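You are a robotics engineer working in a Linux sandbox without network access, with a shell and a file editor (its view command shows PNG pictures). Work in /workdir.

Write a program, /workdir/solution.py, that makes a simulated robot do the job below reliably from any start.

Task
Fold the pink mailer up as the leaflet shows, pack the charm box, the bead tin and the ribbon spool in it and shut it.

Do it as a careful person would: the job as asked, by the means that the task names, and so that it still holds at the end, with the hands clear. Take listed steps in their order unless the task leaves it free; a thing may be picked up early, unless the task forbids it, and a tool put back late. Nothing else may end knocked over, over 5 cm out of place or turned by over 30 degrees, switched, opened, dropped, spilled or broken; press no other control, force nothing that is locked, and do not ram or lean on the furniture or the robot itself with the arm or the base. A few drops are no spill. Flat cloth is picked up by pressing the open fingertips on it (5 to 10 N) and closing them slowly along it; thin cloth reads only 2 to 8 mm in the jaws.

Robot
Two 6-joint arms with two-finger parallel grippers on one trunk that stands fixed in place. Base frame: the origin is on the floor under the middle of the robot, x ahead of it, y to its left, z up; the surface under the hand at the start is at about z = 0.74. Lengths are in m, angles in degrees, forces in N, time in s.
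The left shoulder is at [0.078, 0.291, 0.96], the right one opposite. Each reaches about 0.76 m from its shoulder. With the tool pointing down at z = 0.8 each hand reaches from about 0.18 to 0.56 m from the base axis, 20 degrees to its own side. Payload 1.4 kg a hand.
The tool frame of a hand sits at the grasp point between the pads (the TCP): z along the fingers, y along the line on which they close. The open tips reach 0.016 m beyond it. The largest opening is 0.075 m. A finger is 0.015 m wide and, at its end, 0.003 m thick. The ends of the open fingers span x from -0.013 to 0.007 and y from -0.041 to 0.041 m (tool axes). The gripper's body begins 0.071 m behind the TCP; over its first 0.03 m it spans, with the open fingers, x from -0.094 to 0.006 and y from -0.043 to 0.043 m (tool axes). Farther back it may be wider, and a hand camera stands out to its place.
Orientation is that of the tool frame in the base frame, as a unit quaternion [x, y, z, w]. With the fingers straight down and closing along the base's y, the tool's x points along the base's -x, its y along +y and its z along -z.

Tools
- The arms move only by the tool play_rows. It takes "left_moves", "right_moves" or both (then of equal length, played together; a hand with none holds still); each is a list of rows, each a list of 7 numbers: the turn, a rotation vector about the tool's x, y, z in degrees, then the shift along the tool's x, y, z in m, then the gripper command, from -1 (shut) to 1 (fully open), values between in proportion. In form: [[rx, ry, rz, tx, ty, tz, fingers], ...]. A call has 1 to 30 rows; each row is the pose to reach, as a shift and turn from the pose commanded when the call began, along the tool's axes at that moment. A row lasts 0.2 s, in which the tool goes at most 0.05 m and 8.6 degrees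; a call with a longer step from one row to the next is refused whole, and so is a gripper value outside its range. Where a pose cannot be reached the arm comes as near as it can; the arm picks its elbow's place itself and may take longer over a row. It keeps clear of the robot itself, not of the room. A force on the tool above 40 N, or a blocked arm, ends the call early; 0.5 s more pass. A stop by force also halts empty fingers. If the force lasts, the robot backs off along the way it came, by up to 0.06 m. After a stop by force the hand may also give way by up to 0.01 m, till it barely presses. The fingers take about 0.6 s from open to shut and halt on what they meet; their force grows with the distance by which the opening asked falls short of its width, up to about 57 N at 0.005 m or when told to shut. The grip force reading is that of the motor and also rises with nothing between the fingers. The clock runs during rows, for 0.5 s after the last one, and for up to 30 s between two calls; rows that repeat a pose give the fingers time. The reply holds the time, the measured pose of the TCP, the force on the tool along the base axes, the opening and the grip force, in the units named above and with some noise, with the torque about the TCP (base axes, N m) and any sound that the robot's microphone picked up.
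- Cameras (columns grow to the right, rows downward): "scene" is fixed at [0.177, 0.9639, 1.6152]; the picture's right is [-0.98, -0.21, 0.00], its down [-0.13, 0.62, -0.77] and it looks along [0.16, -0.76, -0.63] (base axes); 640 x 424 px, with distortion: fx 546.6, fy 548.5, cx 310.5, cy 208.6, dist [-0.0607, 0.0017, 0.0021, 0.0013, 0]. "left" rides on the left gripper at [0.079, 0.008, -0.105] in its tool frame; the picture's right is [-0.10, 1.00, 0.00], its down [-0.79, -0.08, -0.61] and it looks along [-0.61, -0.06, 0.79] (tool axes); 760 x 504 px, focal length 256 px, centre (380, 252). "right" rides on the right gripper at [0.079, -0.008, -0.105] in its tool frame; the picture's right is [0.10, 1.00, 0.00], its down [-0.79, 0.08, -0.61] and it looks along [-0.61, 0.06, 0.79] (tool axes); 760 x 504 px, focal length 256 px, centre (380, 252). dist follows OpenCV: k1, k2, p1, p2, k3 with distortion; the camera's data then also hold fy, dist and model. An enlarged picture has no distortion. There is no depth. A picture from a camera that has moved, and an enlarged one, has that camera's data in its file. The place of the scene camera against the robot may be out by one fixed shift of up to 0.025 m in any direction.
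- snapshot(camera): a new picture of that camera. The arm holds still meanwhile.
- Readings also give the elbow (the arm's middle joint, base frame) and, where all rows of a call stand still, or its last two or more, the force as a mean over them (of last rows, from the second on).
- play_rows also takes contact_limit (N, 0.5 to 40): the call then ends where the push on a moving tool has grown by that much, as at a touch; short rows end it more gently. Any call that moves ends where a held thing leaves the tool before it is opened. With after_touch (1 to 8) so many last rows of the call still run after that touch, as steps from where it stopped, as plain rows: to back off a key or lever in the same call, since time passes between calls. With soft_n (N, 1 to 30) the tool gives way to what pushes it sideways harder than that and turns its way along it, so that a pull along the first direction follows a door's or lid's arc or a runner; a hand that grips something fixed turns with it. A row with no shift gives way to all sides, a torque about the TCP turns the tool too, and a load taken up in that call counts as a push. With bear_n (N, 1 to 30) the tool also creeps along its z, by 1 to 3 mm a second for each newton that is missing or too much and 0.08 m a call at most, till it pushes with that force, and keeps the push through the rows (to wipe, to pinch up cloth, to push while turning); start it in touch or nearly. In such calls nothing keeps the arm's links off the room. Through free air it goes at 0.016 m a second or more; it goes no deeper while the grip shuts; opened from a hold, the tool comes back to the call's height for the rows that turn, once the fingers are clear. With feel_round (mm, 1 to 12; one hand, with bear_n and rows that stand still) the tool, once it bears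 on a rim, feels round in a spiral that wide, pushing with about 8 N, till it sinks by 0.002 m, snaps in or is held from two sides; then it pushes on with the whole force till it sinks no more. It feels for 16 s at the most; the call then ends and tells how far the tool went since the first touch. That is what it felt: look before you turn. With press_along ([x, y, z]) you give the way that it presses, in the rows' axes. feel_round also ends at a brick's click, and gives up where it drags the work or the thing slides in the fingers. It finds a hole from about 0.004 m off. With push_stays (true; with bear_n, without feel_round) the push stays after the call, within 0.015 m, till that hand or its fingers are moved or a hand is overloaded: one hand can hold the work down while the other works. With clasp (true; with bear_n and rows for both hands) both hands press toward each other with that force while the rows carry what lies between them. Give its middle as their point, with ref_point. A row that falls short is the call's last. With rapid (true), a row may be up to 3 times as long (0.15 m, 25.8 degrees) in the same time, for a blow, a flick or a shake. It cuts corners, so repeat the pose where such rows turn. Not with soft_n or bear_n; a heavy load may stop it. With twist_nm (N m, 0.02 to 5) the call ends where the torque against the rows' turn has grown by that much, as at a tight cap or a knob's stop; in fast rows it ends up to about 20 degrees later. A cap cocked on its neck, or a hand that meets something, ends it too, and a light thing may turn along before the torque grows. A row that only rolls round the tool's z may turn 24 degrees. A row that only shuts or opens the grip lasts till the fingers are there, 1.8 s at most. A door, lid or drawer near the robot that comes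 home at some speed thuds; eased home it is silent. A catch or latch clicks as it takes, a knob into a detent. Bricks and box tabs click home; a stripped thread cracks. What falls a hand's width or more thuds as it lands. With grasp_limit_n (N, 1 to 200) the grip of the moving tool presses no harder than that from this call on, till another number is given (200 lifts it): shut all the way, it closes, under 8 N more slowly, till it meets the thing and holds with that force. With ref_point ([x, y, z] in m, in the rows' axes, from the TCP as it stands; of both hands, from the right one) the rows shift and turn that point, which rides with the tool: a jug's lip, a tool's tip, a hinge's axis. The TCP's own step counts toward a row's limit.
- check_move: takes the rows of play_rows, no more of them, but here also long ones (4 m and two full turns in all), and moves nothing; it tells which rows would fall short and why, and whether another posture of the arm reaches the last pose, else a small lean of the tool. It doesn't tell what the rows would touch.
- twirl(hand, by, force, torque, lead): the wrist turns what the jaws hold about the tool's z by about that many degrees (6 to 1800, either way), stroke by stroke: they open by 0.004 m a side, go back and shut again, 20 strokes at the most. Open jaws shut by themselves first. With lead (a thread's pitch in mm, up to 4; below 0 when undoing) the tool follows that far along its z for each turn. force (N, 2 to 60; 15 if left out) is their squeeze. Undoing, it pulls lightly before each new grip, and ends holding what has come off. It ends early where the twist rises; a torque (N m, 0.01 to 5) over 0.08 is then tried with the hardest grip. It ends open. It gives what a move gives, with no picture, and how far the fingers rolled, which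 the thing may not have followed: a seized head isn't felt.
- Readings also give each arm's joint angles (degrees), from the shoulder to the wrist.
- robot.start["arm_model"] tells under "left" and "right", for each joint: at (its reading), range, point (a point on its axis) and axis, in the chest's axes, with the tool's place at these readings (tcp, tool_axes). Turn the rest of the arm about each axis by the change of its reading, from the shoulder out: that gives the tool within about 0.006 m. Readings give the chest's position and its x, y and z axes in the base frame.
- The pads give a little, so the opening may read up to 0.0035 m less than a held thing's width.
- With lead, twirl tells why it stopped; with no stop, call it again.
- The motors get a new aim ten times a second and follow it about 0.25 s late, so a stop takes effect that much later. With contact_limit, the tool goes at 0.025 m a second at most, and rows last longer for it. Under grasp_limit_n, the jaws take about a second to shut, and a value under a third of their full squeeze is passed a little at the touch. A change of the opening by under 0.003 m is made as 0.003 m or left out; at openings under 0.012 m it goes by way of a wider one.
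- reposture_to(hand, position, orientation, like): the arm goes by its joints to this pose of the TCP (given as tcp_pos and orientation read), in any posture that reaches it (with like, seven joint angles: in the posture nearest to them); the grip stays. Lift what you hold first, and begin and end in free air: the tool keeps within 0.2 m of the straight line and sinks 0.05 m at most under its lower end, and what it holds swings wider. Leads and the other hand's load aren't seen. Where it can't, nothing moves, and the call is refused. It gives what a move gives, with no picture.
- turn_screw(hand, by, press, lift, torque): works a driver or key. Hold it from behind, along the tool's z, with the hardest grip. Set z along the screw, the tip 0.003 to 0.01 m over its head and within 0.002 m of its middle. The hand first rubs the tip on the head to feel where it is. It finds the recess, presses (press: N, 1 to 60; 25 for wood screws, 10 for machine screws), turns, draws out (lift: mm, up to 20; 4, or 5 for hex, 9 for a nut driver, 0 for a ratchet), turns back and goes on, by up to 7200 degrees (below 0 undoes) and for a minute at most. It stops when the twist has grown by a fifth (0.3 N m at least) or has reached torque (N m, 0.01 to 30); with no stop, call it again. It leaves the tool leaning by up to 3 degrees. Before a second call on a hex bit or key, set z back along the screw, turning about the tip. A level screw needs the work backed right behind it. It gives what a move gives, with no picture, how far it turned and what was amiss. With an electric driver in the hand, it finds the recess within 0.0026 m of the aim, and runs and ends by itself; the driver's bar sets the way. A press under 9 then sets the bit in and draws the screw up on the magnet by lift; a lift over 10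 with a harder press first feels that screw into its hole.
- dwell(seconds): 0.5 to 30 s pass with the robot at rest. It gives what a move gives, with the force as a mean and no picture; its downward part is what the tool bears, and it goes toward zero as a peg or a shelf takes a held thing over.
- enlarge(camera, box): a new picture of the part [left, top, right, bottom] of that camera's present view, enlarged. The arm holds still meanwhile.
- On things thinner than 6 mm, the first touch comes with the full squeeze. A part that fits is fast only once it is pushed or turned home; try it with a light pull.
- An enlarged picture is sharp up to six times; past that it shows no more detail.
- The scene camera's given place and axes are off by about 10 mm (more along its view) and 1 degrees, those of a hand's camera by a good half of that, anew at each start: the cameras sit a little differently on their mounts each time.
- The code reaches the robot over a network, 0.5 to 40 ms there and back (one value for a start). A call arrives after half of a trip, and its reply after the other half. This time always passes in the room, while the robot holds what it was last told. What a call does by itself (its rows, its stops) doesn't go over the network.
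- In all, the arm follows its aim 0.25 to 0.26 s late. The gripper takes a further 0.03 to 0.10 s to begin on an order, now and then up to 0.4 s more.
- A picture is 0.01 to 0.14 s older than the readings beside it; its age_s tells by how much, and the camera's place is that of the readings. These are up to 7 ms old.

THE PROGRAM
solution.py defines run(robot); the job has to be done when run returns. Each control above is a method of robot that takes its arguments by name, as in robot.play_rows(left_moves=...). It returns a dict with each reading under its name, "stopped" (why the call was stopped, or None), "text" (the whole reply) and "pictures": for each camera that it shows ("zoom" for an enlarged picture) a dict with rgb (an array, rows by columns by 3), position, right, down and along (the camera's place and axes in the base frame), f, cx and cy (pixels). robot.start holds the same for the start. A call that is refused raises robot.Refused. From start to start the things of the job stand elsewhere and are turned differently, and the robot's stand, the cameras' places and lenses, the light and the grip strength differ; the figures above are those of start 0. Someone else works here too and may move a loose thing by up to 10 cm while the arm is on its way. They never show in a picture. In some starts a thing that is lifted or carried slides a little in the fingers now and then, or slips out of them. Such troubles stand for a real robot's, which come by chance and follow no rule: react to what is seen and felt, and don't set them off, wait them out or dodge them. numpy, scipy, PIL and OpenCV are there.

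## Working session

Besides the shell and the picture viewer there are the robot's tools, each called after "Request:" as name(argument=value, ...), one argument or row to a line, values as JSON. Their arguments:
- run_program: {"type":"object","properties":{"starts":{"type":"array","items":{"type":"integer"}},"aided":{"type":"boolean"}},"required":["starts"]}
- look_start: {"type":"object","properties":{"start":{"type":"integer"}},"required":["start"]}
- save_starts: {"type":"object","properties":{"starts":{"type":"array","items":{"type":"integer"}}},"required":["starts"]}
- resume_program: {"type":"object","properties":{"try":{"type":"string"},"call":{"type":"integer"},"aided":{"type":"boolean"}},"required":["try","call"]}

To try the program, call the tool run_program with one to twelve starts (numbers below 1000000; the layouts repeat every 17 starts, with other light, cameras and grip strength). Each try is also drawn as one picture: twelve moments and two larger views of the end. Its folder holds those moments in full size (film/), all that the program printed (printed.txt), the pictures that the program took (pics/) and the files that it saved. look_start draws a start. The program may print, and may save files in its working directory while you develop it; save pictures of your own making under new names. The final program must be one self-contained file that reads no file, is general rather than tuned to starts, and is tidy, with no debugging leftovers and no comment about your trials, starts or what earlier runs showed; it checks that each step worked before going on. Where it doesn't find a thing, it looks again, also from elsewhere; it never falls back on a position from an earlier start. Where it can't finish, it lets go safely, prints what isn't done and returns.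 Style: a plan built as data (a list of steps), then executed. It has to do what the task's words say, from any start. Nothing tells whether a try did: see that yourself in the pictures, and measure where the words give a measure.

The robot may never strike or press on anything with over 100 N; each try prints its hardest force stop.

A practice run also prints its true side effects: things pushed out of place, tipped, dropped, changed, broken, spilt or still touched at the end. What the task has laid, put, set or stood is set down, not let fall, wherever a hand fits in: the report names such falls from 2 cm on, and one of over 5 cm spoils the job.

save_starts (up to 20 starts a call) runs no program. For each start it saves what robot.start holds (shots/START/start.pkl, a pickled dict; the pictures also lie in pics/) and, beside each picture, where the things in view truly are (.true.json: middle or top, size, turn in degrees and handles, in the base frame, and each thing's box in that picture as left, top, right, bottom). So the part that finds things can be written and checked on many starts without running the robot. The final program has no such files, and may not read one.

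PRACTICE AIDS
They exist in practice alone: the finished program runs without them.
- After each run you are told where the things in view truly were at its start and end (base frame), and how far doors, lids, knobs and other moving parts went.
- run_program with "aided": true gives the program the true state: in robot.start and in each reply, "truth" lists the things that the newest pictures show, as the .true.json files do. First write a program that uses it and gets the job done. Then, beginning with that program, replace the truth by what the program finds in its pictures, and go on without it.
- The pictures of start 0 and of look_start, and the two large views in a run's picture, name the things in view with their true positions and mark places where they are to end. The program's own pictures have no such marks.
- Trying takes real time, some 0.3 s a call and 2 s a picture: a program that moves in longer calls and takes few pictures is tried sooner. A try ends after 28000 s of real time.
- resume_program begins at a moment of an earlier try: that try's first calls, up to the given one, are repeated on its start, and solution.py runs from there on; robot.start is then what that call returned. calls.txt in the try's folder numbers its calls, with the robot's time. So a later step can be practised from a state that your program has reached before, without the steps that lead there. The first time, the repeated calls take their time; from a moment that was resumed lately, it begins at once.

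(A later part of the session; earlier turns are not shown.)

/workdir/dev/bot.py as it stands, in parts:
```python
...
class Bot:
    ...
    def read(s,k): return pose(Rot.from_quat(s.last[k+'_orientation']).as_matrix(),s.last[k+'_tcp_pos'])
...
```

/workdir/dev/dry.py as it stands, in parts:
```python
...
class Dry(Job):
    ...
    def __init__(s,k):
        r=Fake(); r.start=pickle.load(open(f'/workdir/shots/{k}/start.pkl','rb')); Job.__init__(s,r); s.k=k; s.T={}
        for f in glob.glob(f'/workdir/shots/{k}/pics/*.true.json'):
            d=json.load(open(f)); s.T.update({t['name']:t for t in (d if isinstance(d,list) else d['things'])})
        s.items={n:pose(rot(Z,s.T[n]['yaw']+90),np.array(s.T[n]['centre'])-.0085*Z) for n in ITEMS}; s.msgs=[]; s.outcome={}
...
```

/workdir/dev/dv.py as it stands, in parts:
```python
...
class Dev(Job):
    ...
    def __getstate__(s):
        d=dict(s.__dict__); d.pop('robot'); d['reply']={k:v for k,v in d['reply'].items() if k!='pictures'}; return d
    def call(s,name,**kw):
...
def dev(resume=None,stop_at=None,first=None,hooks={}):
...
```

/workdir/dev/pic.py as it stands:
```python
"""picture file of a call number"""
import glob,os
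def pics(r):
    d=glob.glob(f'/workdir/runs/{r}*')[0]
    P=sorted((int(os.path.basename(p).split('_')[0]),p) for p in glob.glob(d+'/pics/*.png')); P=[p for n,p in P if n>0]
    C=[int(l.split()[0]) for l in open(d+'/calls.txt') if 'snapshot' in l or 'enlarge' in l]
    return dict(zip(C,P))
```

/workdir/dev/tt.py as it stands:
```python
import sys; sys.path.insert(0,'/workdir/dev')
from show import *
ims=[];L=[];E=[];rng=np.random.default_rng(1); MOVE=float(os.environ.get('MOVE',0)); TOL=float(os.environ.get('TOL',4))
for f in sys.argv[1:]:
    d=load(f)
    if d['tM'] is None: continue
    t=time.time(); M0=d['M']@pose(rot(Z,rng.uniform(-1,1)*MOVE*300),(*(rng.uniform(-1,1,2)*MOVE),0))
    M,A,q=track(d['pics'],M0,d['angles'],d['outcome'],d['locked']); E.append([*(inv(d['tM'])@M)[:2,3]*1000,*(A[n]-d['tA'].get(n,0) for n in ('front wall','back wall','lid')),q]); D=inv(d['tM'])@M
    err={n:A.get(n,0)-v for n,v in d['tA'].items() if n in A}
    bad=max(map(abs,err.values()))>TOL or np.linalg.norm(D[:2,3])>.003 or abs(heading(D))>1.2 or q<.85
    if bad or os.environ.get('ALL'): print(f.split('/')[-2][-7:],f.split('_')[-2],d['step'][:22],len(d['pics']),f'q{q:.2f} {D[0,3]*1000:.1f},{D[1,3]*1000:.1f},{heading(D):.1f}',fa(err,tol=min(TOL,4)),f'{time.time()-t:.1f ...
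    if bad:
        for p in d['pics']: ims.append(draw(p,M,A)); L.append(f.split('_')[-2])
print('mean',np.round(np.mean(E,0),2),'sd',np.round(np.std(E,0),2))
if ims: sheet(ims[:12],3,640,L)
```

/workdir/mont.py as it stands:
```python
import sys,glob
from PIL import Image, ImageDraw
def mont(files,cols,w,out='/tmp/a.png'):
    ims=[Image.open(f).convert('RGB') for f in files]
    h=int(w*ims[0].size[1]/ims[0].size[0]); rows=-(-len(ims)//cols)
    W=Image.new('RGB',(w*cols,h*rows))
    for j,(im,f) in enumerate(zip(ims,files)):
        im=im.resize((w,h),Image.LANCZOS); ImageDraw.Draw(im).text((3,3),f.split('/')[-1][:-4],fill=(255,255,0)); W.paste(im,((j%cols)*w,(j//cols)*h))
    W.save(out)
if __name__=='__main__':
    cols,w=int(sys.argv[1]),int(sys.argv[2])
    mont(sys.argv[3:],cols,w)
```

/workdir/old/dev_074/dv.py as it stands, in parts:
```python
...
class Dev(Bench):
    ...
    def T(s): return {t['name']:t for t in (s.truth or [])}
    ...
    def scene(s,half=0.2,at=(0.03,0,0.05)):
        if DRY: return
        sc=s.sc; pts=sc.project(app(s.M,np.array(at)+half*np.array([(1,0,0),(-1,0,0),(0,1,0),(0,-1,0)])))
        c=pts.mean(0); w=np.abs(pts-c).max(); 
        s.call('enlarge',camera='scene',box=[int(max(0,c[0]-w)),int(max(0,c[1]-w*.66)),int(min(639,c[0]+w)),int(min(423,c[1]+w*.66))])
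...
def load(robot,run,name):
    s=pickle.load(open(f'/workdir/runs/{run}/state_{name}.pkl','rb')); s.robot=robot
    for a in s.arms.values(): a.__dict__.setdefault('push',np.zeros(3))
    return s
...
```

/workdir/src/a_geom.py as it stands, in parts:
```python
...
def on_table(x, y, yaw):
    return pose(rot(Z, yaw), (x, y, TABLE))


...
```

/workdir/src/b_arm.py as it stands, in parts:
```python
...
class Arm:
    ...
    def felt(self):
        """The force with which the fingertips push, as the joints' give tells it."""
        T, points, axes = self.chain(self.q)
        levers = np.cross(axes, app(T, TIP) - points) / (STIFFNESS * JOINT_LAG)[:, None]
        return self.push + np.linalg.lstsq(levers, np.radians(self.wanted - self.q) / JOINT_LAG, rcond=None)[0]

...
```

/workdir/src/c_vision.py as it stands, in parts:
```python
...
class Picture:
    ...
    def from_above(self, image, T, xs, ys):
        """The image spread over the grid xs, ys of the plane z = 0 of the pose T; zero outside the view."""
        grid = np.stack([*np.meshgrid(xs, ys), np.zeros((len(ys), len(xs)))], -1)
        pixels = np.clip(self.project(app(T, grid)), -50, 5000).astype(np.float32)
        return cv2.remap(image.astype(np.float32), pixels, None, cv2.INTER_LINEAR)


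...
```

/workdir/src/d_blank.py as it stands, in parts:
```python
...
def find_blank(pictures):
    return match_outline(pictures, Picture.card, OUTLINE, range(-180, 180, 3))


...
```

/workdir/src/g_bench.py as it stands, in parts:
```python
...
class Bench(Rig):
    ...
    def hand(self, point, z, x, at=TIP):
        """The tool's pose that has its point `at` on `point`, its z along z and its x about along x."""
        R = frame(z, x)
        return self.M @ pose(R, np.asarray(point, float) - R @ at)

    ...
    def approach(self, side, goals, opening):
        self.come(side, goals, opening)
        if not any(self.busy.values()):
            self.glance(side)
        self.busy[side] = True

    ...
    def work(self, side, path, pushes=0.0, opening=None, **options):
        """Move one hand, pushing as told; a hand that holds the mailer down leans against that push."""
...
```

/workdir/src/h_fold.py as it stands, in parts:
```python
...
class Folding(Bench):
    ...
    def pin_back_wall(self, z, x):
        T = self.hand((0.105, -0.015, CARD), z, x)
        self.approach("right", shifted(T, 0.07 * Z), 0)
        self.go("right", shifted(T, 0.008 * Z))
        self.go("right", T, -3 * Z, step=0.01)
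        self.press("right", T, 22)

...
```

```bash
cd /workdir; python3 - <<'E'
import glob,re
for f in sorted(glob.glob('runs/09[346]*/log.txt')):
    L=open(f).read().split('\n')
    for i,l in enumerate(L):
        if l.startswith('== pry'):
            B=[]
            for m in L[i+1:]:
                if m.startswith('=='): break
                B.append(m)
            p=[m for m in B if re.match(r'\s*\d+ pry:',m)]
            lf=[m for m in B if re.match(r'\s*\d+ lift:',m)]
            seen=[m for m in B if 'seen' in m]
            if len(p)<5 or not lf: continue
            ok='OK ' if 'BW=' in seen[-1].split('q0')[0] else '-- '
            g=lambda m:re.sub(r'\s+',' ',m.split(None,2)[2]).split(' w')[0]
            print(f[5:16][:3]+f[14:16],l.split('#')[1][0],ok,g(p[2]).split(' e')[0],g(p[3]).split(' e')[0],g(p[4]),'|',g(lf[-1]).split(' f')[0],lf[-1].split('|')[1][:30],len(lf))
E
```

```text
09318 1 --  l[-105 53 4] l[-96 53 4] l[-94 54 4] e[-2 1 -1] f[6 -0.2 -4.5] | l[1 61 151] e[-13 -6 10] -0,-0,-1 t3 BW=3 TIP=3 1
09318 2 OK  l[-104 51 4] l[-95 52 4] l[-93 53 4] e[-3 2 -1] f[7.2 0 -4.1] | l[-9 59 141] e[-3 -4 19] 1,1,-1 t54 FW=6 BW=54 TIP=54 1
09319 1 --  l[-104 52 3] l[-94 54 4] l[-92 55 4] e[-4 0 -1] f[6.1 -0.5 -5.3] | l[2 62 154] e[-14 -7 7] 3,1,-0 t1  1
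09319 2 OK  l[-103 55 3] l[-93 54 4] l[-91 56 4] e[-5 -1 -1] f[7.2 -0.6 -4.5] | l[-9 61 142] e[-4 -6 19] 5,2,-0 t54 FW=6 BW=54 TIP=54 1
09321 1 OK  l[-104 52 1] l[-96 56 1] l[-95 58 0] e[-2 -2 2] f[5.5 -0.4 -3.5] | l[-21 62 138] e[-4 -7 13] 1,2,-0 t51 FW=6 BW=50 TIP=51 2
09322 1 --  l[-105 54 3] l[-95 54 4] l[-94 55 4] e[-2 0 -1] f[6.1 -0.5 -4.9] | l[2 63 151] e[-14 -8 10] 1,1,-0 t1  1
09322 2 OK  l[-104 55 3] l[-95 55 4] l[-93 56 4] e[-3 -1 -1] f[7.3 -0.6 -4.6] | l[-11 62 140] e[-2 -7 21] 1,1,-0 t54 FW=6 BW=53 TIP=54 1
09324 1 --  l[-104 54 4] l[-96 56 5] l[-93 56 5] e[-4 -1 -2] f[5.8 -0.6 -4.8] | l[2 65 152] e[-15 -10 9] 2,1,0 t0  1
09324 2 --  l[-105 54 4] l[-95 56 4] l[-92 57 4] e[-4 -2 -2] f[6.9 -0.5 -4.2] | l[1 68 146] e[-14 -13 14] 2,0,-1 t1  1
09324 3 OK  l[-103 53 4] l[-95 55 4] l[-91 56 5] e[-6 -1 -3] f[8.3 -0.5 -4.3] | l[-11 65 139] e[-2 -10 22] 3,1,-1 t53 FW=6 BW=52 TIP=53 1
09325 1 --  l[-104 53 4] l[-97 54 4] l[-94 55 4] e[-3 0 -2] f[5.8 -0.4 -4.5] | l[2 62 152] e[-15 -7 8] 0,-2,-0 t3 BW=3 TIP=3 1
09325 2 OK  l[-104 53 4] l[-94 53 4] l[-92 54 4] e[-4 1 -2] f[7.5 -0.5 -5] | l[-9 61 141] e[-3 -6 20] 1,-1,-1 t54 FW=6 BW=54 TIP=54 1
09331 1 --  l[-102 54 3] l[-94 55 4] l[-93 56 4] e[-3 -1 -1] f[5.9 -0.6 -4.6] | l[-2 62 150] e[-11 -7 11] 2,0,-0 t0  1
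09331 2 --  l[-102 53 3] l[-95 55 4] l[-93 56 4] e[-4 -1 -1] f[8 -1 -5.9] | l[-1 66 145] e[-12 -11 15] 4,2,-1 t0  1
09331 3 --  l[-106 55 3] l[-98 56 3] l[-91 57 4] e[-5 -2 -1] f[8.6 -0.7 -4.4] | l[-1 67 141] e[-12 -12 20] 4,1,-1 t0  1
09331 4 OK  l[-104 53 4] l[-95 54 4] l[-92 57 5] e[-5 -2 -2] f[9.6 -0.4 -3.8] | l[-15 65 133] e[3 -10 28] 5,3,-2 t50 BW=50 FW=7 TIP=50 1
09332 1 OK  l[-104 54 3] l[-95 54 5] l[-94 55 4] e[-3 0 -1] f[5.7 -0.3 -4.2] | l[-22 57 156] e[10 -2 5] 1,-0,-0 t52 FW=6 BW=51 TIP=52 1
09419 1 --  l[-104 52 3] l[-96 53 4] l[-92 54 4] e[-4 1 -1] f[6.2 -0.5 -5.5] | l[1 63 154] e[-14 -7 7] 3,1,-1 t1  1
09419 2 OK  l[-102 54 4] l[-94 54 4] l[-92 55 4] e[-5 0 -2] f[7 -0.4 -4.3] | l[-9 61 142] e[-3 -6 19] 4,1,-0 t54 FW=6 BW=54 TIP=54 1
09420 1 --  l[-104 54 4] l[-94 55 4] l[-93 56 4] e[-3 0 -2] f[5.7 -0.4 -4.5] | l[2 64 153] e[-14 -9 8] 2,1,-0 t0  1
09420 2 OK  l[-102 52 4] l[-94 54 5] l[-92 55 4] e[-4 0 -2] f[7.1 -0.3 -4.6] | l[-9 62 141] e[-4 -7 19] 3,2,-1 t54 BW=54 FW=6 TIP=54 1
09422 1 --  l[-105 54 3] l[-94 54 4] l[-93 55 4] e[-3 0 -1] f[5.8 -0.3 -4.5] | l[2 63 151] e[-14 -8 10] 1,1,-0 t1  1
09422 2 OK  l[-104 55 3] l[-94 55 4] l[-93 56 4] e[-3 -1 -1] f[7.5 -0.7 -5.1] | l[-10 62 140] e[-2 -7 21] 1,2,-0 t54 FW=6 BW=53 TIP=54 1
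09423 1 --  l[-103 53 4] l[-96 54 4] l[-95 55 3] e[-1 0 -1] f[6.2 -0.5 -5] | l[1 62 151] e[-14 -7 10] 1,1,-1 t0  1
09423 2 --  l[-105 55 4] l[-95 56 4] l[-93 56 4] e[-3 -1 -1] f[7.1 -0.4 -4.3] | l[1 66 147] e[-13 -11 14] 3,2,-0 t1  1
09423 3 OK  l[-104 54 3] l[-98 55 4] l[-92 56 4] e[-4 0 -1] f[8.5 -0.5 -4.3] | l[-8 63 140] e[-5 -8 21] 5,4,-2 t53 BW=53 FW=6 TIP=53 1
09425 1 OK  l[-104 53 4] l[-97 54 4] l[-94 55 4] e[-2 0 -2] f[6 -0.4 -4.8] | l[-19 57 158] e[7 -2 3] 1,-1,-0 t53 FW=6 BW=53 TIP=53 1
09426 1 --  l[-103 54 3] l[-95 55 4] l[-94 55 3] e[-3 0 -1] f[5.8 -0.5 -4.4] | l[1 64 152] e[-14 -9 8] 1,3,-0 t0  1
09426 2 OK  l[-105 54 3] l[-100 55 3] l[-92 56 4] e[-4 -1 -1] f[7 -0.5 -4.2] | l[-28 59 148] e[15 -4 13] 3,4,-1 t48 BW=48 FW=7 TIP=48 1
09427 1 OK  l[-103 55 3] l[-93 56 4] l[-92 56 4] e[-5 -1 -1] f[5.9 -0.7 -5.1] | l[-23 58 154] e[10 -3 7] 3,1,-1 t51 FW=6 BW=51 TIP=51 1
09428 1 --  l[-105 52 4] l[-95 55 4] l[-93 56 4] e[-3 0 -1] f[6.1 -0.7 -5] | l[0 66 151] e[-13 -11 10] 1,1,-0 t0  1
09428 2 --  l[-103 53 4] l[-95 56 4] l[-93 58 4] e[-4 -2 -1] f[6.9 -0.5 -4.1] | l[0 70 144] e[-12 -15 16] 3,2,-1 t0  1
09428 3 OK  l[-102 53 4] l[-97 55 3] l[-92 57 4] e[-5 -2 -2] f[8.8 -0.9 -4.9] | l[-15 67 135] e[2 -11 26] 4,3,-1 t51 FW=6 BW=51 TIP=51 1
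09429 1 OK  l[-104 53 3] l[-94 55 4] l[-93 55 4] e[-3 0 -1] f[5.6 -0.4 -4.4] | l[-22 58 155] e[9 -3 6] 3,3,-0 t52 FW=6 BW=51 TIP=52 1
09430 1 --  l[-103 53 3] l[-95 54 4] l[-94 55 4] e[-3 0 -1] f[5.6 -0.2 -4] | l[2 64 153] e[-14 -8 8] 2,0,-0 t1  1
09430 2 OK  l[-104 52 3] l[-95 54 4] l[-93 55 4] e[-3 0 -1] f[7.2 -0.3 -4.2] | l[-11 62 140] e[-2 -7 21] 3,0,-1 t53 FW=6 BW=53 TIP=53 1
09432 1 --  l[-104 53 4] l[-98 54 3] l[-93 55 4] e[-3 0 -1] f[5.7 -0.4 -4.3] | l[1 64 150] e[-14 -9 11] 1,0,0 t2 BW=2 1
09432 2 OK  l[-103 53 3] l[-94 55 4] l[-92 56 4] e[-5 -1 -2] f[6.7 -0.2 -3.8] | l[-9 63 140] e[-3 -8 21] 2,2,-1 t54 FW=6 BW=53 TIP=54 1
09433 1 OK  l[-104 54 3] l[-95 56 3] l[-93 57 3] e[-3 -2 -1] f[5.6 -0.5 -4.1] | l[-22 59 155] e[10 -4 6] 2,2,-0 t52 FW=6 BW=51 TIP=52 1
09628 1 --  l[-105 52 3] l[-96 55 3] l[-94 56 4] e[-3 0 -1] f[5.9 -0.6 -4.7] | l[-1 66 151] e[-12 -11 10] 1,0,-0 t0  1
09628 2 --  l[-103 53 4] l[-95 55 4] l[-93 58 4] e[-4 -2 -1] f[6.6 -0.2 -3.7] | l[-1 71 144] e[-12 -16 17] 3,2,-1 t1  1
09628 3 OK  l[-103 53 4] l[-95 55 4] l[-92 58 4] e[-5 -2 -1] f[8.8 -1 -4.8] | l[-15 67 134] e[2 -12 26] 4,3,-2 t51 FW=6 BW=50 TIP=51 1
09633 1 --  l[-105 54 3] l[-94 55 3] l[-93 56 3] e[-3 -1 0] f[5.4 -0.4 -3.9] | l[1 65 151] e[-14 -10 10] 2,1,-0 t0  1
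09633 2 OK  l[-103 54 3] l[-97 56 3] l[-92 57 3] e[-4 -2 -1] f[6.7 -0.4 -3.6] | l[-10 64 139] e[-2 -9 22] 3,2,-0 t53 FW=6 BW=53 TIP=53 1
09634 1 OK  l[-102 53 4] l[-95 54 5] l[-94 55 4] e[-2 0 -1] f[5.8 -0.2 -4.2] | l[-22 57 156] e[10 -2 5] 2,1,-1 t52 BW=52 FW=6 TIP=52 1
09635 1 --  l[-106 53 4] l[-96 54 4] l[-95 54 4] e[-2 1 -1] f[5.9 -0.2 -4.2] | l[2 62 153] e[-14 -7 8] -0,1,-1 t0  1
09635 2 --  l[-105 54 4] l[-96 54 4] l[-94 55 4] e[-2 0 -2] f[7.2 -0.2 -4.1] | l[1 65 147] e[-13 -10 14] 1,2,-1 t1  1
09635 3 OK  l[-105 54 4] l[-96 54 4] l[-93 55 4] e[-3 0 -1] f[8.4 -0.2 -3.8] | l[-10 61 139] e[-2 -7 22] 2,3,-1 t53 FW=6 BW=52 TIP=53 1
09636 1 --  l[-104 54 3] l[-94 55 4] l[-93 56 4] e[-4 -1 -1] f[5.9 -0.6 -5] | l[2 64 153] e[-14 -9 8] 3,1,-0 t0  1
09636 2 OK  l[-105 54 3] l[-94 55 4] l[-92 56 4] e[-5 -1 -2] f[7.3 -0.7 -5] | l[-8 63 141] e[-4 -8 20] 4,2,-1 t54 FW=6 BW=54 TIP=54 1
09638 1 --  l[-106 55 1] l[-99 57 1] l[-98 58 1] e[2 -3 2] f[5.9 -0.4 -3.6] | l[-10 66 140] e[-15 -11 11] 0,1,-0 t0  2
09638 2 --  l[-107 52 1] l[-98 54 1] l[-96 57 1] e[0 -1 1] f[6.8 0.1 -3] | l[-9 69 135] e[-16 -14 16] 1,1,-1 t0  2
09638 3 --  l[-107 54 1] l[-100 56 1] l[-98 58 1] e[2 -3 2] f[8.2 0 -2.6] | l[-2 75 133] e[-11 -19 28] 0,0,-0 t0  1
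09638 4 --  l[-107 53 1] l[-100 55 1] l[-97 58 1] e[0 -3 1] f[9.6 -0.1 -2.8] | l[-2 78 127] e[-10 -23 34] 0,0,0 t0  1
09638 5 --  l[-107 54 1] l[-101 56 0] l[-97 60 1] e[1 -4 2] f[11.3 -0.4 -3.1] | l[-3 82 120] e[-9 -27 41] 0,-1,-0 t0  1
09639 1 --  l[-103 54 4] l[-94 54 4] l[-93 54 4] e[-4 1 -1] f[5.9 -0.4 -4.7] | l[2 62 152] e[-14 -7 9] 1,0,-0 t0  1
09639 2 OK  l[-105 55 3] l[-95 55 4] l[-92 56 4] e[-4 -1 -1] f[7.2 -0.5 -4.4] | l[-8 61 141] e[-4 -6 20] 1,2,-1 t54 FW=6 BW=54 TIP=54 1
09641 1 --  l[-104 55 4] l[-95 56 4] l[-92 57 4] e[-4 -2 -1] f[5.8 -0.7 -4.8] | l[2 64 151] e[-15 -9 9] 2,0,-0 t0  1
09641 2 --  l[-104 54 4] l[-94 55 4] l[-92 56 4] e[-5 -1 -1] f[7.3 -0.8 -4.9] | l[0 67 145] e[-13 -12 15] 2,1,-1 t0  1
09641 3 OK  l[-105 54 4] l[-95 55 4] l[-91 57 4] e[-6 -2 -2] f[8.7 -0.9 -5] | l[-10 62 139] e[-3 -7 22] 3,2,-1 t53 FW=7 BW=52 TIP=53 1
09643 1 OK  l[-102 53 3] l[-94 54 3] l[-93 55 3] e[-3 0 -1] f[6.2 -0.6 -5.2] | l[-23 58 153] e[10 -3 8] 3,4,-1 t51 BW=50 FW=6 TIP=51 1
09646 1 --  l[-106 53 3] l[-94 54 4] l[-93 55 4] e[-4 0 -1] f[5.8 -0.4 -4.6] | l[1 63 153] e[-13 -8 8] 2,2,0 t1  1
09646 2 OK  l[-107 54 3] l[-94 55 4] l[-93 56 4] e[-4 -1 -1] f[6.9 -0.2 -3.9] | l[-10 62 141] e[-2 -7 19] 2,2,-0 t54 FW=6 BW=54 TIP=54 1
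09648 1 --  l[-105 54 3] l[-94 55 4] l[-93 56 4] e[-4 -1 -1] f[5.6 -0.5 -4.3] | l[-1 61 151] e[-12 -6 10] 3,0,-0 t1  1
09648 2 OK  l[-105 53 3] l[-98 55 3] l[-92 56 4] e[-4 -1 -1] f[7.2 -0.5 -4.4] | l[-12 62 138] e[0 -7 22] 3,-0,-0 t53 FW=6 BW=52 TIP=53 1
09649 1 --  l[-104 53 3] l[-95 55 4] l[-94 55 3] e[-2 0 -1] f[5.7 -0.3 -4.2] | l[1 64 151] e[-13 -9 9] 1,0,-0 t0  1
09649 2 --  l[-104 54 3] l[-94 55 4] l[-92 56 4] e[-4 -1 -1] f[7 -0.5 -4.2] | l[1 67 146] e[-14 -12 15] 3,2,-1 t0  1
09649 3 --  l[-104 54 3] l[-95 55 4] l[-92 57 4] e[-4 -2 -1] f[8.4 -0.5 -4.1] | l[1 69 140] e[-14 -14 21] 4,4,-1 t2 BW=2 1
09649 4 OK  l[-105 54 3] l[-94 56 4] l[-91 57 4] e[-5 -2 -2] f[9.6 -0.5 -3.8] | l[-13 65 135] e[0 -10 26] 4,3,-1 t51 FW=7 BW=51 TIP=51 1
```

```bash
cd /workdir; cp -r src old/src_096; cat > solution.py <<'E'
import sys; sys.path.insert(0,'/workdir/dev')
from dv import *
def exp(self):
    self.step='exp'
    opening=0.05
    def at(angle, radius, tilt=6, rise=0.0, lean=-0.35):
        point = (0.059 - radius * cos(angle), 0.055, radius * sin(angle) + rise)
        return self.hand(point, (sin(tilt), lean, -cos(tilt)), Y, (0, -opening / 2, TIP[2]))
    def log(tag):
        arm=self.arms['left']; I=inv(self.M); p=app(I@arm.pose,(0,-opening/2,TIP[2])); f=I[:3,:3]@arm.felt(); d=p-(0.059,0,0); a=np.degrees(np.arctan2(d[2],-d[0])); g=rot(Y,a).T@f
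        D=I@self.off_@self.tM
        print(f'  {tag} finger a={a:.1f} r={np.hypot(d[0],d[2])*1000:.1f} y={p[1]*1000:.0f} N={g[0]:.1f} Ft={g[2]:.1f} | BW={self.tA["back wall"]:.1f} FW={self.tA["front wall"]:.1f} dx={D[0,3]*1000:.1f}')
    self.pin_back_wall((-0.08, 0.28, -0.96), (-0.3, -0.95, 0))
    self.approach("left", at(0, 0.195, 15, 0.1), opening)
    for force,tilt,lean,down,angles in [(6,6,-.35,4,(2,4,7,10,14,18,22,26)),(10,6,-.35,4,(2,4,7,10,14,18,22,26)),(10,6,-.35,4,(10,26)),(6,3,-.35,8,(2,4,7,10,14,18,22,26)),(6,15,-.35,4,(2,4,7,10,14,18,22,26)),(6,6,-.2,4,(2,4,7,10,14,18,22,26)),(6,6,-.55,4,(2,4,7,10,14,18,22,26))]:
        print('VARIANT',force,tilt,lean,down)
        try:
            self.work("left", at(0, 0.187, tilt, rise=0.02,lean=lean), linger=1)
            self.work("left", at(0, 0.187, tilt, rise=0.006,lean=lean), linger=1)
            self.work("left", [at(0, 0.186,tilt,lean=lean)] * 2, [0 * Z, -2 * Z], step=0.01)
            self.work("left", at(0, 0.18,tilt,lean=lean), (3, 0, -2), step=0.01)
            self.work("left", at(0, 0.18,tilt,lean=lean), (force, 0, -down)); log('set')
            for a in angles:
                self.work('left',at(a,0.178,tilt+0.3*a,lean=lean),rot(Y,a)@(force,0,min(a/8,2)),step=0.025); log(f'a{a}')
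                if a>5 and self.tA['back wall']<1.5: break
            self.work('left',at(a,0.2,tilt+.3*a,lean=lean))
        except Trouble as t: print('T',str(t)[:100])
    raise SystemExit
run=dev(resume=('096_start38',127),first=exp)
E
```

```text
(no output)
```

Request:
resume_program(
  try="096_start38",
  call=127,
  aided=true,
)

```text
start 38: the program ran to its end; ended at 194 s after 171 calls; force stops 0; side effects: order box back is still touched; picture: runs/097_start38/film.png
truly, at the start (base frame, m): pink mailer middle [0.441, -0.286, 0.741], turned -119.0 degrees; charm box middle [0.458, 0.046, 0.752], turned -83.0 degrees; pink mailer inside top [0.444, -0.288, 0.743], turned -119.0 degrees; bead tin middle [0.548, 0.051, 0.752], turned -97.0 degrees; ribbon spool middle [0.638, 0.056, 0.752], turned -72.0 degrees; pink mailer front wall middle [0.362, -0.242, 0.741], turned to 0.0 degrees (shut 90.0, open 0.0); pink mailer right front ear middle [0.307, -0.345, 0.741], turned to -0.0 degrees (shut 90.0, open 0.0); pink mailer left front ear middle [0.419, -0.141, 0.741], turned to -0.0 degrees (shut 90.0, open 0.0); pink mailer right outer wall middle [0.381, -0.395, 0.741], turned to -0.0 degrees (shut 90.0, open 0.0); pink mailer left outer wall middle [0.501, -0.176, 0.741], turned to -0.0 degrees (shut 90.0, open 0.0); pink mailer right wall top middle [0.364, -0.426, 0.741], turned to 0.0 degrees (shut 90.0, open 0.0); pink mailer back wall middle [0.52, -0.329, 0.741], turned to -0.0 degrees (shut 90.0, open 0.0); pink mailer left wall top middle [0.518, -0.146, 0.741], turned to 0.0 degrees (shut 90.0, open 0.0); pink mailer right inner wall middle [0.348, -0.456, 0.741], turned to 0.0 degrees (shut 90.0, open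 0.0); pink mailer right back ear middle [0.463, -0.431, 0.741], turned to 0.0 degrees (shut 90.0, open 0.0); pink mailer left back ear middle [0.575, -0.227, 0.741], turned to 0.0 degrees (shut 90.0, open 0.0)
truly, at the end (base frame, m): pink mailer middle [0.384, -0.24, 0.745], turned -115.0 degrees; charm box middle [0.458, 0.047, 0.752], turned -83.0 degrees; pink mailer inside top [0.388, -0.242, 0.746], turned -115.0 degrees; bead tin middle [0.548, 0.052, 0.752], turned -97.0 degrees; ribbon spool middle [0.638, 0.057, 0.752], turned -72.0 degrees; pink mailer back wall middle [0.466, -0.279, 0.741], turned to 3.1 degrees (shut 90.0, open 0.0); pink mailer lid middle [0.546, -0.316, 0.742], turned to 0.3 degrees (shut 90.0, open 0.0); pink mailer right back ear middle [0.416, -0.383, 0.742], turned to 0.1 degrees (shut 90.0, open 0.0); pink mailer right lid wing middle [0.503, -0.412, 0.742], turned to 0.1 degrees (shut 90.0, open 0.0); pink mailer left front ear middle [0.352, -0.098, 0.75], turned to 0.1 degrees (shut 90.0, open 0.0); pink mailer front wall middle [0.302, -0.202, 0.75], turned to 0.5 degrees (shut 90.0, open 0.0); pink mailer left back ear middle [0.514, -0.173, 0.742], turned to 0.0 degrees (shut 90.0, open 0.0); pink mailer right outer wall middle [0.331, -0.354, 0.745], turned to 0.5 degrees (shut 90.0, open 0.0); pink mailer left lid wing middle [0.592, -0.221, 0.742], turned to 0.0 degrees (shut 90.0, open 0.0); pink mailer left outer wall middle [0.437, -0.127, 0.745], turned to 0.6 degrees (shut 90.0, open 0.0); pink mailer tuck flap middle [0.624, -0.352, 0.742], turned to 0.0 degrees (shut 90.0, open 0.0)
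truly, parts that move: pink mailer front wall turns from 90 (shut) to 0 (open) degrees: 0 at the start, -0.4 to 6.2 on the way, 0.5 at the end; pink mailer right front ear turns from 90 (shut) to 0 (open) degrees: -0 at the start, -0 to -0 on the way, 0 at the end; pink mailer left front ear turns from 90 (shut) to 0 (open) degrees: -0 at the start, -0.1 to 0.2 on the way, 0.1 at the end; pink mailer right outer wall turns from 90 (shut) to 0 (open) degrees: -0 at the start, -0 to 1.1 on the way, 0.5 at the end; pink mailer left outer wall turns from 90 (shut) to 0 (open) degrees: -0 at the start, -0 to 1 on the way, 0.6 at the end; pink mailer right wall top turns from 90 (shut) to 0 (open) degrees: 0 at the start, 0 to 0 on the way, 0 at the end; pink mailer back wall turns from 90 (shut) to 0 (open) degrees: -0 at the start, -0 to 23.5 on the way, 3.1 at the end; pink mailer left wall top turns from 90 (shut) to 0 (open) degrees: 0 at the start, -0.1 to 0.1 on the way, 0.1 at the end
  a26 finger a=26.1 r=172.5 y=58 N=2.9 Ft=2.8 | BW=23.4 FW=5.3 dx=2.3
```

```bash
cd /workdir; cat runs/097_start38/log.txt | cut -c1-160
```

```text
129 pin_back_wall:58 r[105 -16 74] e[0 1 -1] f[-0 -0 -0.2] w0.0 l[-306 493 214] e[2 1 0] f[0.4 -0.1 -0.3] w0.0 |-0,0,0 t0 
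132 pin_back_wall:59 r[106 -16 11] e[-1 1 0] f[-0.1 0 0.1] w0.0 |-0,0,0 t0 
134 pin_back_wall:60 r[103 -18 3] e[2 3 0] f[0.2 0.4 -2.9] w0.0 |-0,0,0 t0 
136 pin_back_wall:61 r[102 -20 -1] e[3 5 3] f[0.1 0.5 -20.5] w0.0 |-0,0,0 t0 
VARIANT 6 6 -0.35 4
  set finger a=-0.6 r=182.5 y=59 N=6.0 Ft=-4.0 | BW=-0.0 FW=-0.0 dx=-0.2
  a2 finger a=0.1 r=180.8 y=59 N=5.8 Ft=1.2 | BW=-0.0 FW=-0.0 dx=-0.2
  a4 finger a=0.2 r=180.0 y=60 N=4.9 Ft=3.7 | BW=-0.0 FW=-0.0 dx=-0.2
  a7 finger a=5.6 r=176.4 y=62 N=4.8 Ft=2.4 | BW=3.8 FW=1.4 dx=-0.1
  a10 finger a=8.9 r=176.4 y=62 N=5.1 Ft=2.3 | BW=6.6 FW=2.6 dx=0.1
  a14 finger a=12.6 r=176.7 y=62 N=5.1 Ft=2.9 | BW=9.5 FW=4.1 dx=0.1
  a18 finger a=25.3 r=147.4 y=58 N=0.1 Ft=1.3 | BW=0.0 FW=0.2 dx=-0.3
VARIANT 10 6 -0.35 4
  set finger a=-0.5 r=180.5 y=60 N=9.8 Ft=-4.1 | BW=-0.0 FW=-0.0 dx=-0.3
    ! 174 stopped in row 2 (left hand): the arm was blocked (hand on something outside); the commanded pose is now the measured one
T stopped in row 2 (left hand): the arm was blocked (hand on something outside); the commanded pose is
VARIANT 10 6 -0.35 4
  set finger a=0.2 r=176.7 y=68 N=9.5 Ft=-4.8 | BW=-0.0 FW=-0.0 dx=-0.3
    ! 186 stopped in row 2 (left hand): the arm was blocked (hand on something outside); the commanded pose is now the measured one
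T stopped in row 2 (left hand): the arm was blocked (hand on something outside); the commanded pose is
VARIANT 6 3 -0.35 8
  set finger a=-0.3 r=175.3 y=58 N=5.2 Ft=-8.0 | BW=-0.0 FW=0.7 dx=2.5
  a2 finger a=0.9 r=172.5 y=59 N=4.7 Ft=1.2 | BW=0.2 FW=0.7 dx=2.5
  a4 finger a=4.1 r=172.2 y=59 N=4.2 Ft=1.9 | BW=3.2 FW=0.7 dx=2.7
  a7 finger a=6.2 r=171.2 y=60 N=4.3 Ft=2.3 | BW=5.0 FW=1.4 dx=2.6
  a10 finger a=10.0 r=171.6 y=60 N=4.5 Ft=2.0 | BW=7.9 FW=2.8 dx=3.0
  a14 finger a=13.8 r=171.6 y=60 N=4.1 Ft=2.7 | BW=10.9 FW=4.2 dx=2.7
  a18 finger a=17.7 r=171.7 y=61 N=3.9 Ft=3.0 | BW=13.9 FW=5.8 dx=2.9
  a22 finger a=21.7 r=172.7 y=60 N=3.4 Ft=3.1 | BW=17.6 FW=6.2 dx=2.9
  a26 finger a=25.5 r=174.0 y=59 N=2.9 Ft=3.2 | BW=21.4 FW=6.2 dx=2.6
VARIANT 6 15 -0.35 4
  set finger a=0.9 r=174.2 y=60 N=5.5 Ft=-4.8 | BW=0.1 FW=-0.4 dx=2.4
  a2 finger a=10.1 r=132.8 y=56 N=-2.6 Ft=1.2 | BW=1.5 FW=-0.4 dx=2.4
  a4 finger a=15.9 r=129.8 y=54 N=-1.1 Ft=-1.1 | BW=1.5 FW=-0.4 dx=2.4
  a7 finger a=19.1 r=132.0 y=55 N=-1.6 Ft=-0.8 | BW=1.5 FW=-0.4 dx=2.4
  a10 finger a=23.5 r=134.8 y=55 N=-0.7 Ft=-1.6 | BW=1.5 FW=-0.4 dx=2.4
  a14 finger a=28.9 r=137.7 y=56 N=-1.1 Ft=-1.7 | BW=1.5 FW=-0.4 dx=2.4
  a18 finger a=32.4 r=141.9 y=57 N=-1.4 Ft=-1.4 | BW=1.5 FW=-0.4 dx=2.4
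  a22 finger a=36.6 r=146.2 y=57 N=-0.7 Ft=-2.0 | BW=1.5 FW=-0.4 dx=2.4
  a26 finger a=39.4 r=150.5 y=58 N=-1.1 Ft=-2.0 | BW=1.5 FW=-0.4 dx=2.4
VARIANT 6 6 -0.2 4
  set finger a=-0.1 r=174.2 y=56 N=5.5 Ft=-5.3 | BW=1.4 FW=-0.4 dx=2.4
  a2 finger a=2.0 r=172.6 y=57 N=5.3 Ft=-0.3 | BW=3.1 FW=0.1 dx=2.6
  a4 finger a=4.6 r=171.6 y=58 N=5.2 Ft=0.3 | BW=5.5 FW=0.1 dx=2.3
  a7 finger a=7.3 r=170.6 y=59 N=5.1 Ft=0.6 | BW=7.9 FW=0.1 dx=2.6
  a10 finger a=10.8 r=170.7 y=58 N=4.9 Ft=1.2 | BW=10.8 FW=1.2 dx=2.7
  a14 finger a=15.1 r=170.6 y=59 N=4.8 Ft=1.6 | BW=14.2 FW=2.7 dx=2.8
  a18 finger a=19.1 r=170.7 y=59 N=4.5 Ft=1.7 | BW=17.4 FW=4.1 dx=2.5
  a22 finger a=23.0 r=171.2 y=59 N=4.7 Ft=1.5 | BW=20.6 FW=5.3 dx=2.8
  a26 finger a=26.3 r=171.9 y=57 N=4.0 Ft=1.8 | BW=23.5 FW=6.0 dx=2.6
VARIANT 6 6 -0.55 4
  set finger a=0.3 r=174.1 y=58 N=5.7 Ft=-4.5 | BW=1.5 FW=0.7 dx=2.0
  a2 finger a=1.0 r=172.3 y=58 N=5.2 Ft=0.8 | BW=1.6 FW=0.7 dx=2.0
  a4 finger a=4.2 r=171.2 y=59 N=5.5 Ft=0.1 | BW=4.6 FW=0.7 dx=2.0
  a7 finger a=7.5 r=170.6 y=60 N=5.0 Ft=1.1 | BW=7.5 FW=0.7 dx=2.1
  a10 finger a=10.7 r=170.7 y=60 N=4.9 Ft=1.5 | BW=10.5 FW=0.7 dx=2.3
  a14 finger a=14.7 r=170.6 y=60 N=4.5 Ft=2.2 | BW=13.8 FW=1.8 dx=2.4
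  a18 finger a=19.0 r=170.8 y=60 N=4.1 Ft=2.5 | BW=17.2 FW=3.1 dx=2.6
  a22 finger a=22.9 r=171.2 y=59 N=3.6 Ft=2.6 | BW=20.6 FW=4.4 dx=2.4
  a26 finger a=26.1 r=172.5 y=58 N=2.9 Ft=2.8 | BW=23.4 FW=5.3 dx=2.3
```

```bash
cd /workdir; ls runs/097_start38/film; python3 - <<'E'
import sys; sys.path.insert(0,'/workdir/dev'); sys.path.insert(0,'/workdir')
from pic import pics
from mont import mont
P=pics('096_start38'); print([k for k in P if 120<k<160])
mont([P[k] for k in P if 120<k<160][:4],2,700)
E
```

```text
00_0s.png
01_12s.png
02_31s.png
03_45s.png
04_65s.png
05_77s.png
06_97s.png
07_112s.png
08_135s.png
09_150s.png
10_176s.png
11_194s.png
[126, 127, 130, 158, 159]
```

View /tmp/a.png

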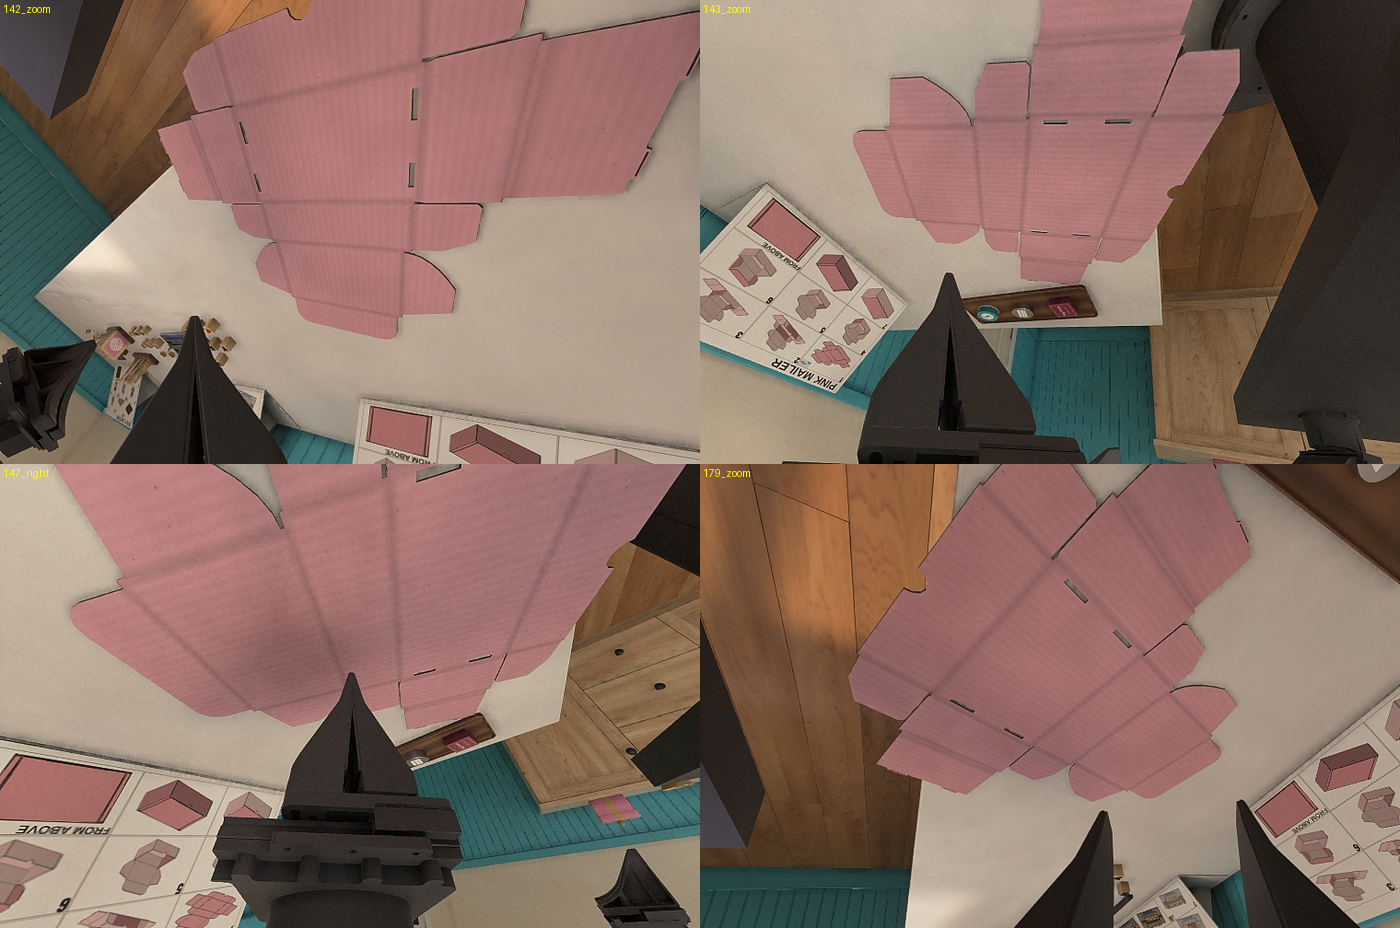

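```bash
cd /workdir; cat > /tmp/e.py <<'E'
import sys; sys.path.insert(0,'/workdir/dev')
import os; os.environ['QUIET']='1'
from dv import *
import json
ims=[]
for k in range(17):
    st=pickle.load(open(f'/workdir/shots/{k}/start.pkl','rb'))
    T={t['name']:t for t in json.load(open(glob.glob(f'/workdir/shots/{k}/pics/*scene.true.json')[0]))} if 0 else None
    p=Picture(st['pictures']['scene']); xs=np.arange(0.05,0.85,.002); ys=np.arange(-0.7,0.5,.002)
    im=p.from_above(p.rgb,on_table(0,0,0),xs,ys).astype(np.uint8)
    M,s=find_blank([p]); pts=app(M,np.c_[OUTLINE,0*OUTLINE[:,0]]); e=pts[:,0].min()
    im=np.ascontiguousarray(im); cv2.line(im,(int((e-.05)/.002),0),(int((e-.05)/.002),600),(255,0,0),1); cv2.putText(im,f'{k} {e:.3f}',(5,30),0,1,(255,255,0),2)
    ims.append(im)
ims.append(ims[0]*0)
cv2.imwrite('/tmp/a.png',cv2.resize(np.vstack([np.hstack(ims[i:i+6]) for i in (0,6,12)]),None,fx=.75,fy=.75,interpolation=cv2.INTER_AREA)[...,::-1])
E
OMP_NUM_THREADS=1 python3 /tmp/e.py
```

```text
(no output)
```

View /tmp/a.png

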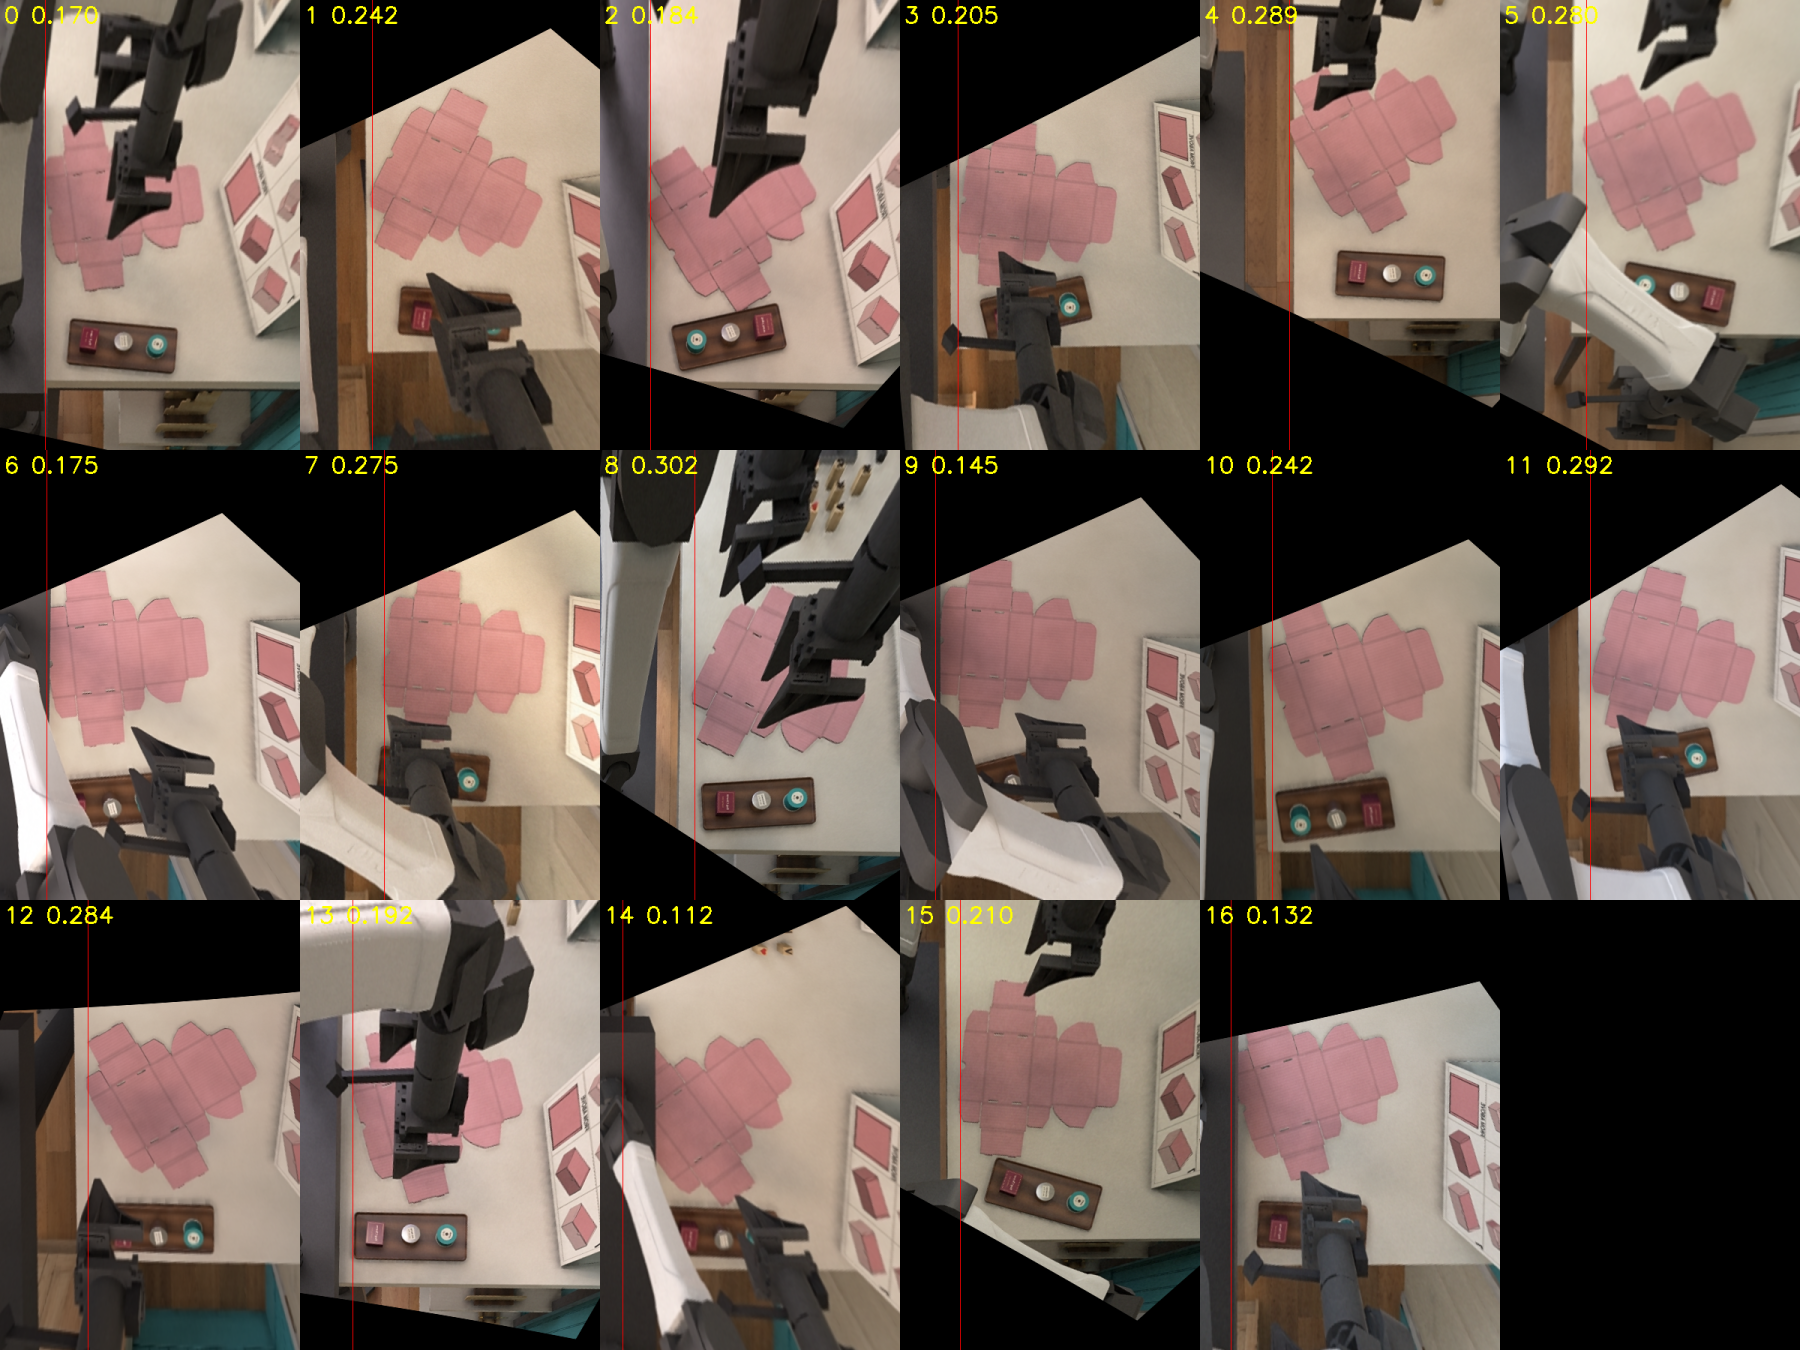

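```bash
cd /workdir; cat > solution.py <<'E'
import sys; sys.path.insert(0,'/workdir/dev')
from dv import *
def exp(self):
    self.step='exp'
    opening=0.05
    def at(angle, radius, tilt=6, rise=0.0, lean=-0.35):
        point = (0.059 - radius * cos(angle), 0.055, radius * sin(angle) + rise)
        return self.hand(point, (sin(tilt), lean, -cos(tilt)), Y, (0, -opening / 2, TIP[2]))
    def log(tag):
        arm=self.arms['left']; I=inv(self.M); p=app(I@arm.pose,(0,-opening/2,TIP[2])); f=I[:3,:3]@arm.felt(); d=p-(0.059,0,0); a=np.degrees(np.arctan2(d[2],-d[0])); g=rot(Y,a).T@f
        D=I@self.off_@self.tM; e=app(D,(-.1208,.055,0))
        print(f'  {tag} finger a={a:.1f} z={p[2]*1000:.1f} r={np.hypot(d[0],d[2])*1000:.1f} gap={(e[0]-p[0])*1000:.1f} y={p[1]*1000:.0f} N={g[0]:.1f} Ft={g[2]:.1f} | BW={self.tA["back wall"]:.1f} FW={self.tA["front wall"]:.1f} dx={D[0,3]*1000:.1f}')
    self.pin_back_wall((-0.08, 0.28, -0.96), (-0.3, -0.95, 0))
    self.approach("left", at(0, 0.195, 15, 0.1), opening)
    for force,downs,angles,step in [(6,(4,),(10,14),.025),(6,(4,0),(10,14),.025),(6,(1.5,),(10,14),.025),(6,(4,),(2,5,10,14),.005),(6,(2,0),(2,5,10,14),.005),(8,(2,0),(2,5,10,14),.005),(8,(2,0),(10,14),.025),(4.5,(2,0),(2,5,10,14),.005),(6,(2,0),(2,5,10,14),.01)]:
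        print('VARIANT',force,downs,angles,step)
        try:
            self.work("left", at(0, 0.187, rise=0.02), linger=1)
            self.work("left", at(0, 0.187, rise=0.006), linger=1)
            self.work("left", [at(0, 0.186)] * 2, [0 * Z, -2 * Z], step=0.01); log('down')
            self.work("left", at(0, 0.18), (3, 0, -2), step=0.01); log('3N')
            for down in downs: self.work("left", at(0, 0.18), (force, 0, -down)); log('set')
            self.work('left',[at(a,0.178,6+0.3*a) for a in angles],[rot(Y,a)@(force,0,min(a/8,2)) for a in angles],step=step); log(f'top')
            self.work('left',at(14,0.2,10))
        except Trouble as t: print('T',str(t)[:100])
    raise SystemExit
run=dev(resume=('096_start49',142),first=exp)
E
```

```text
(no output)
```

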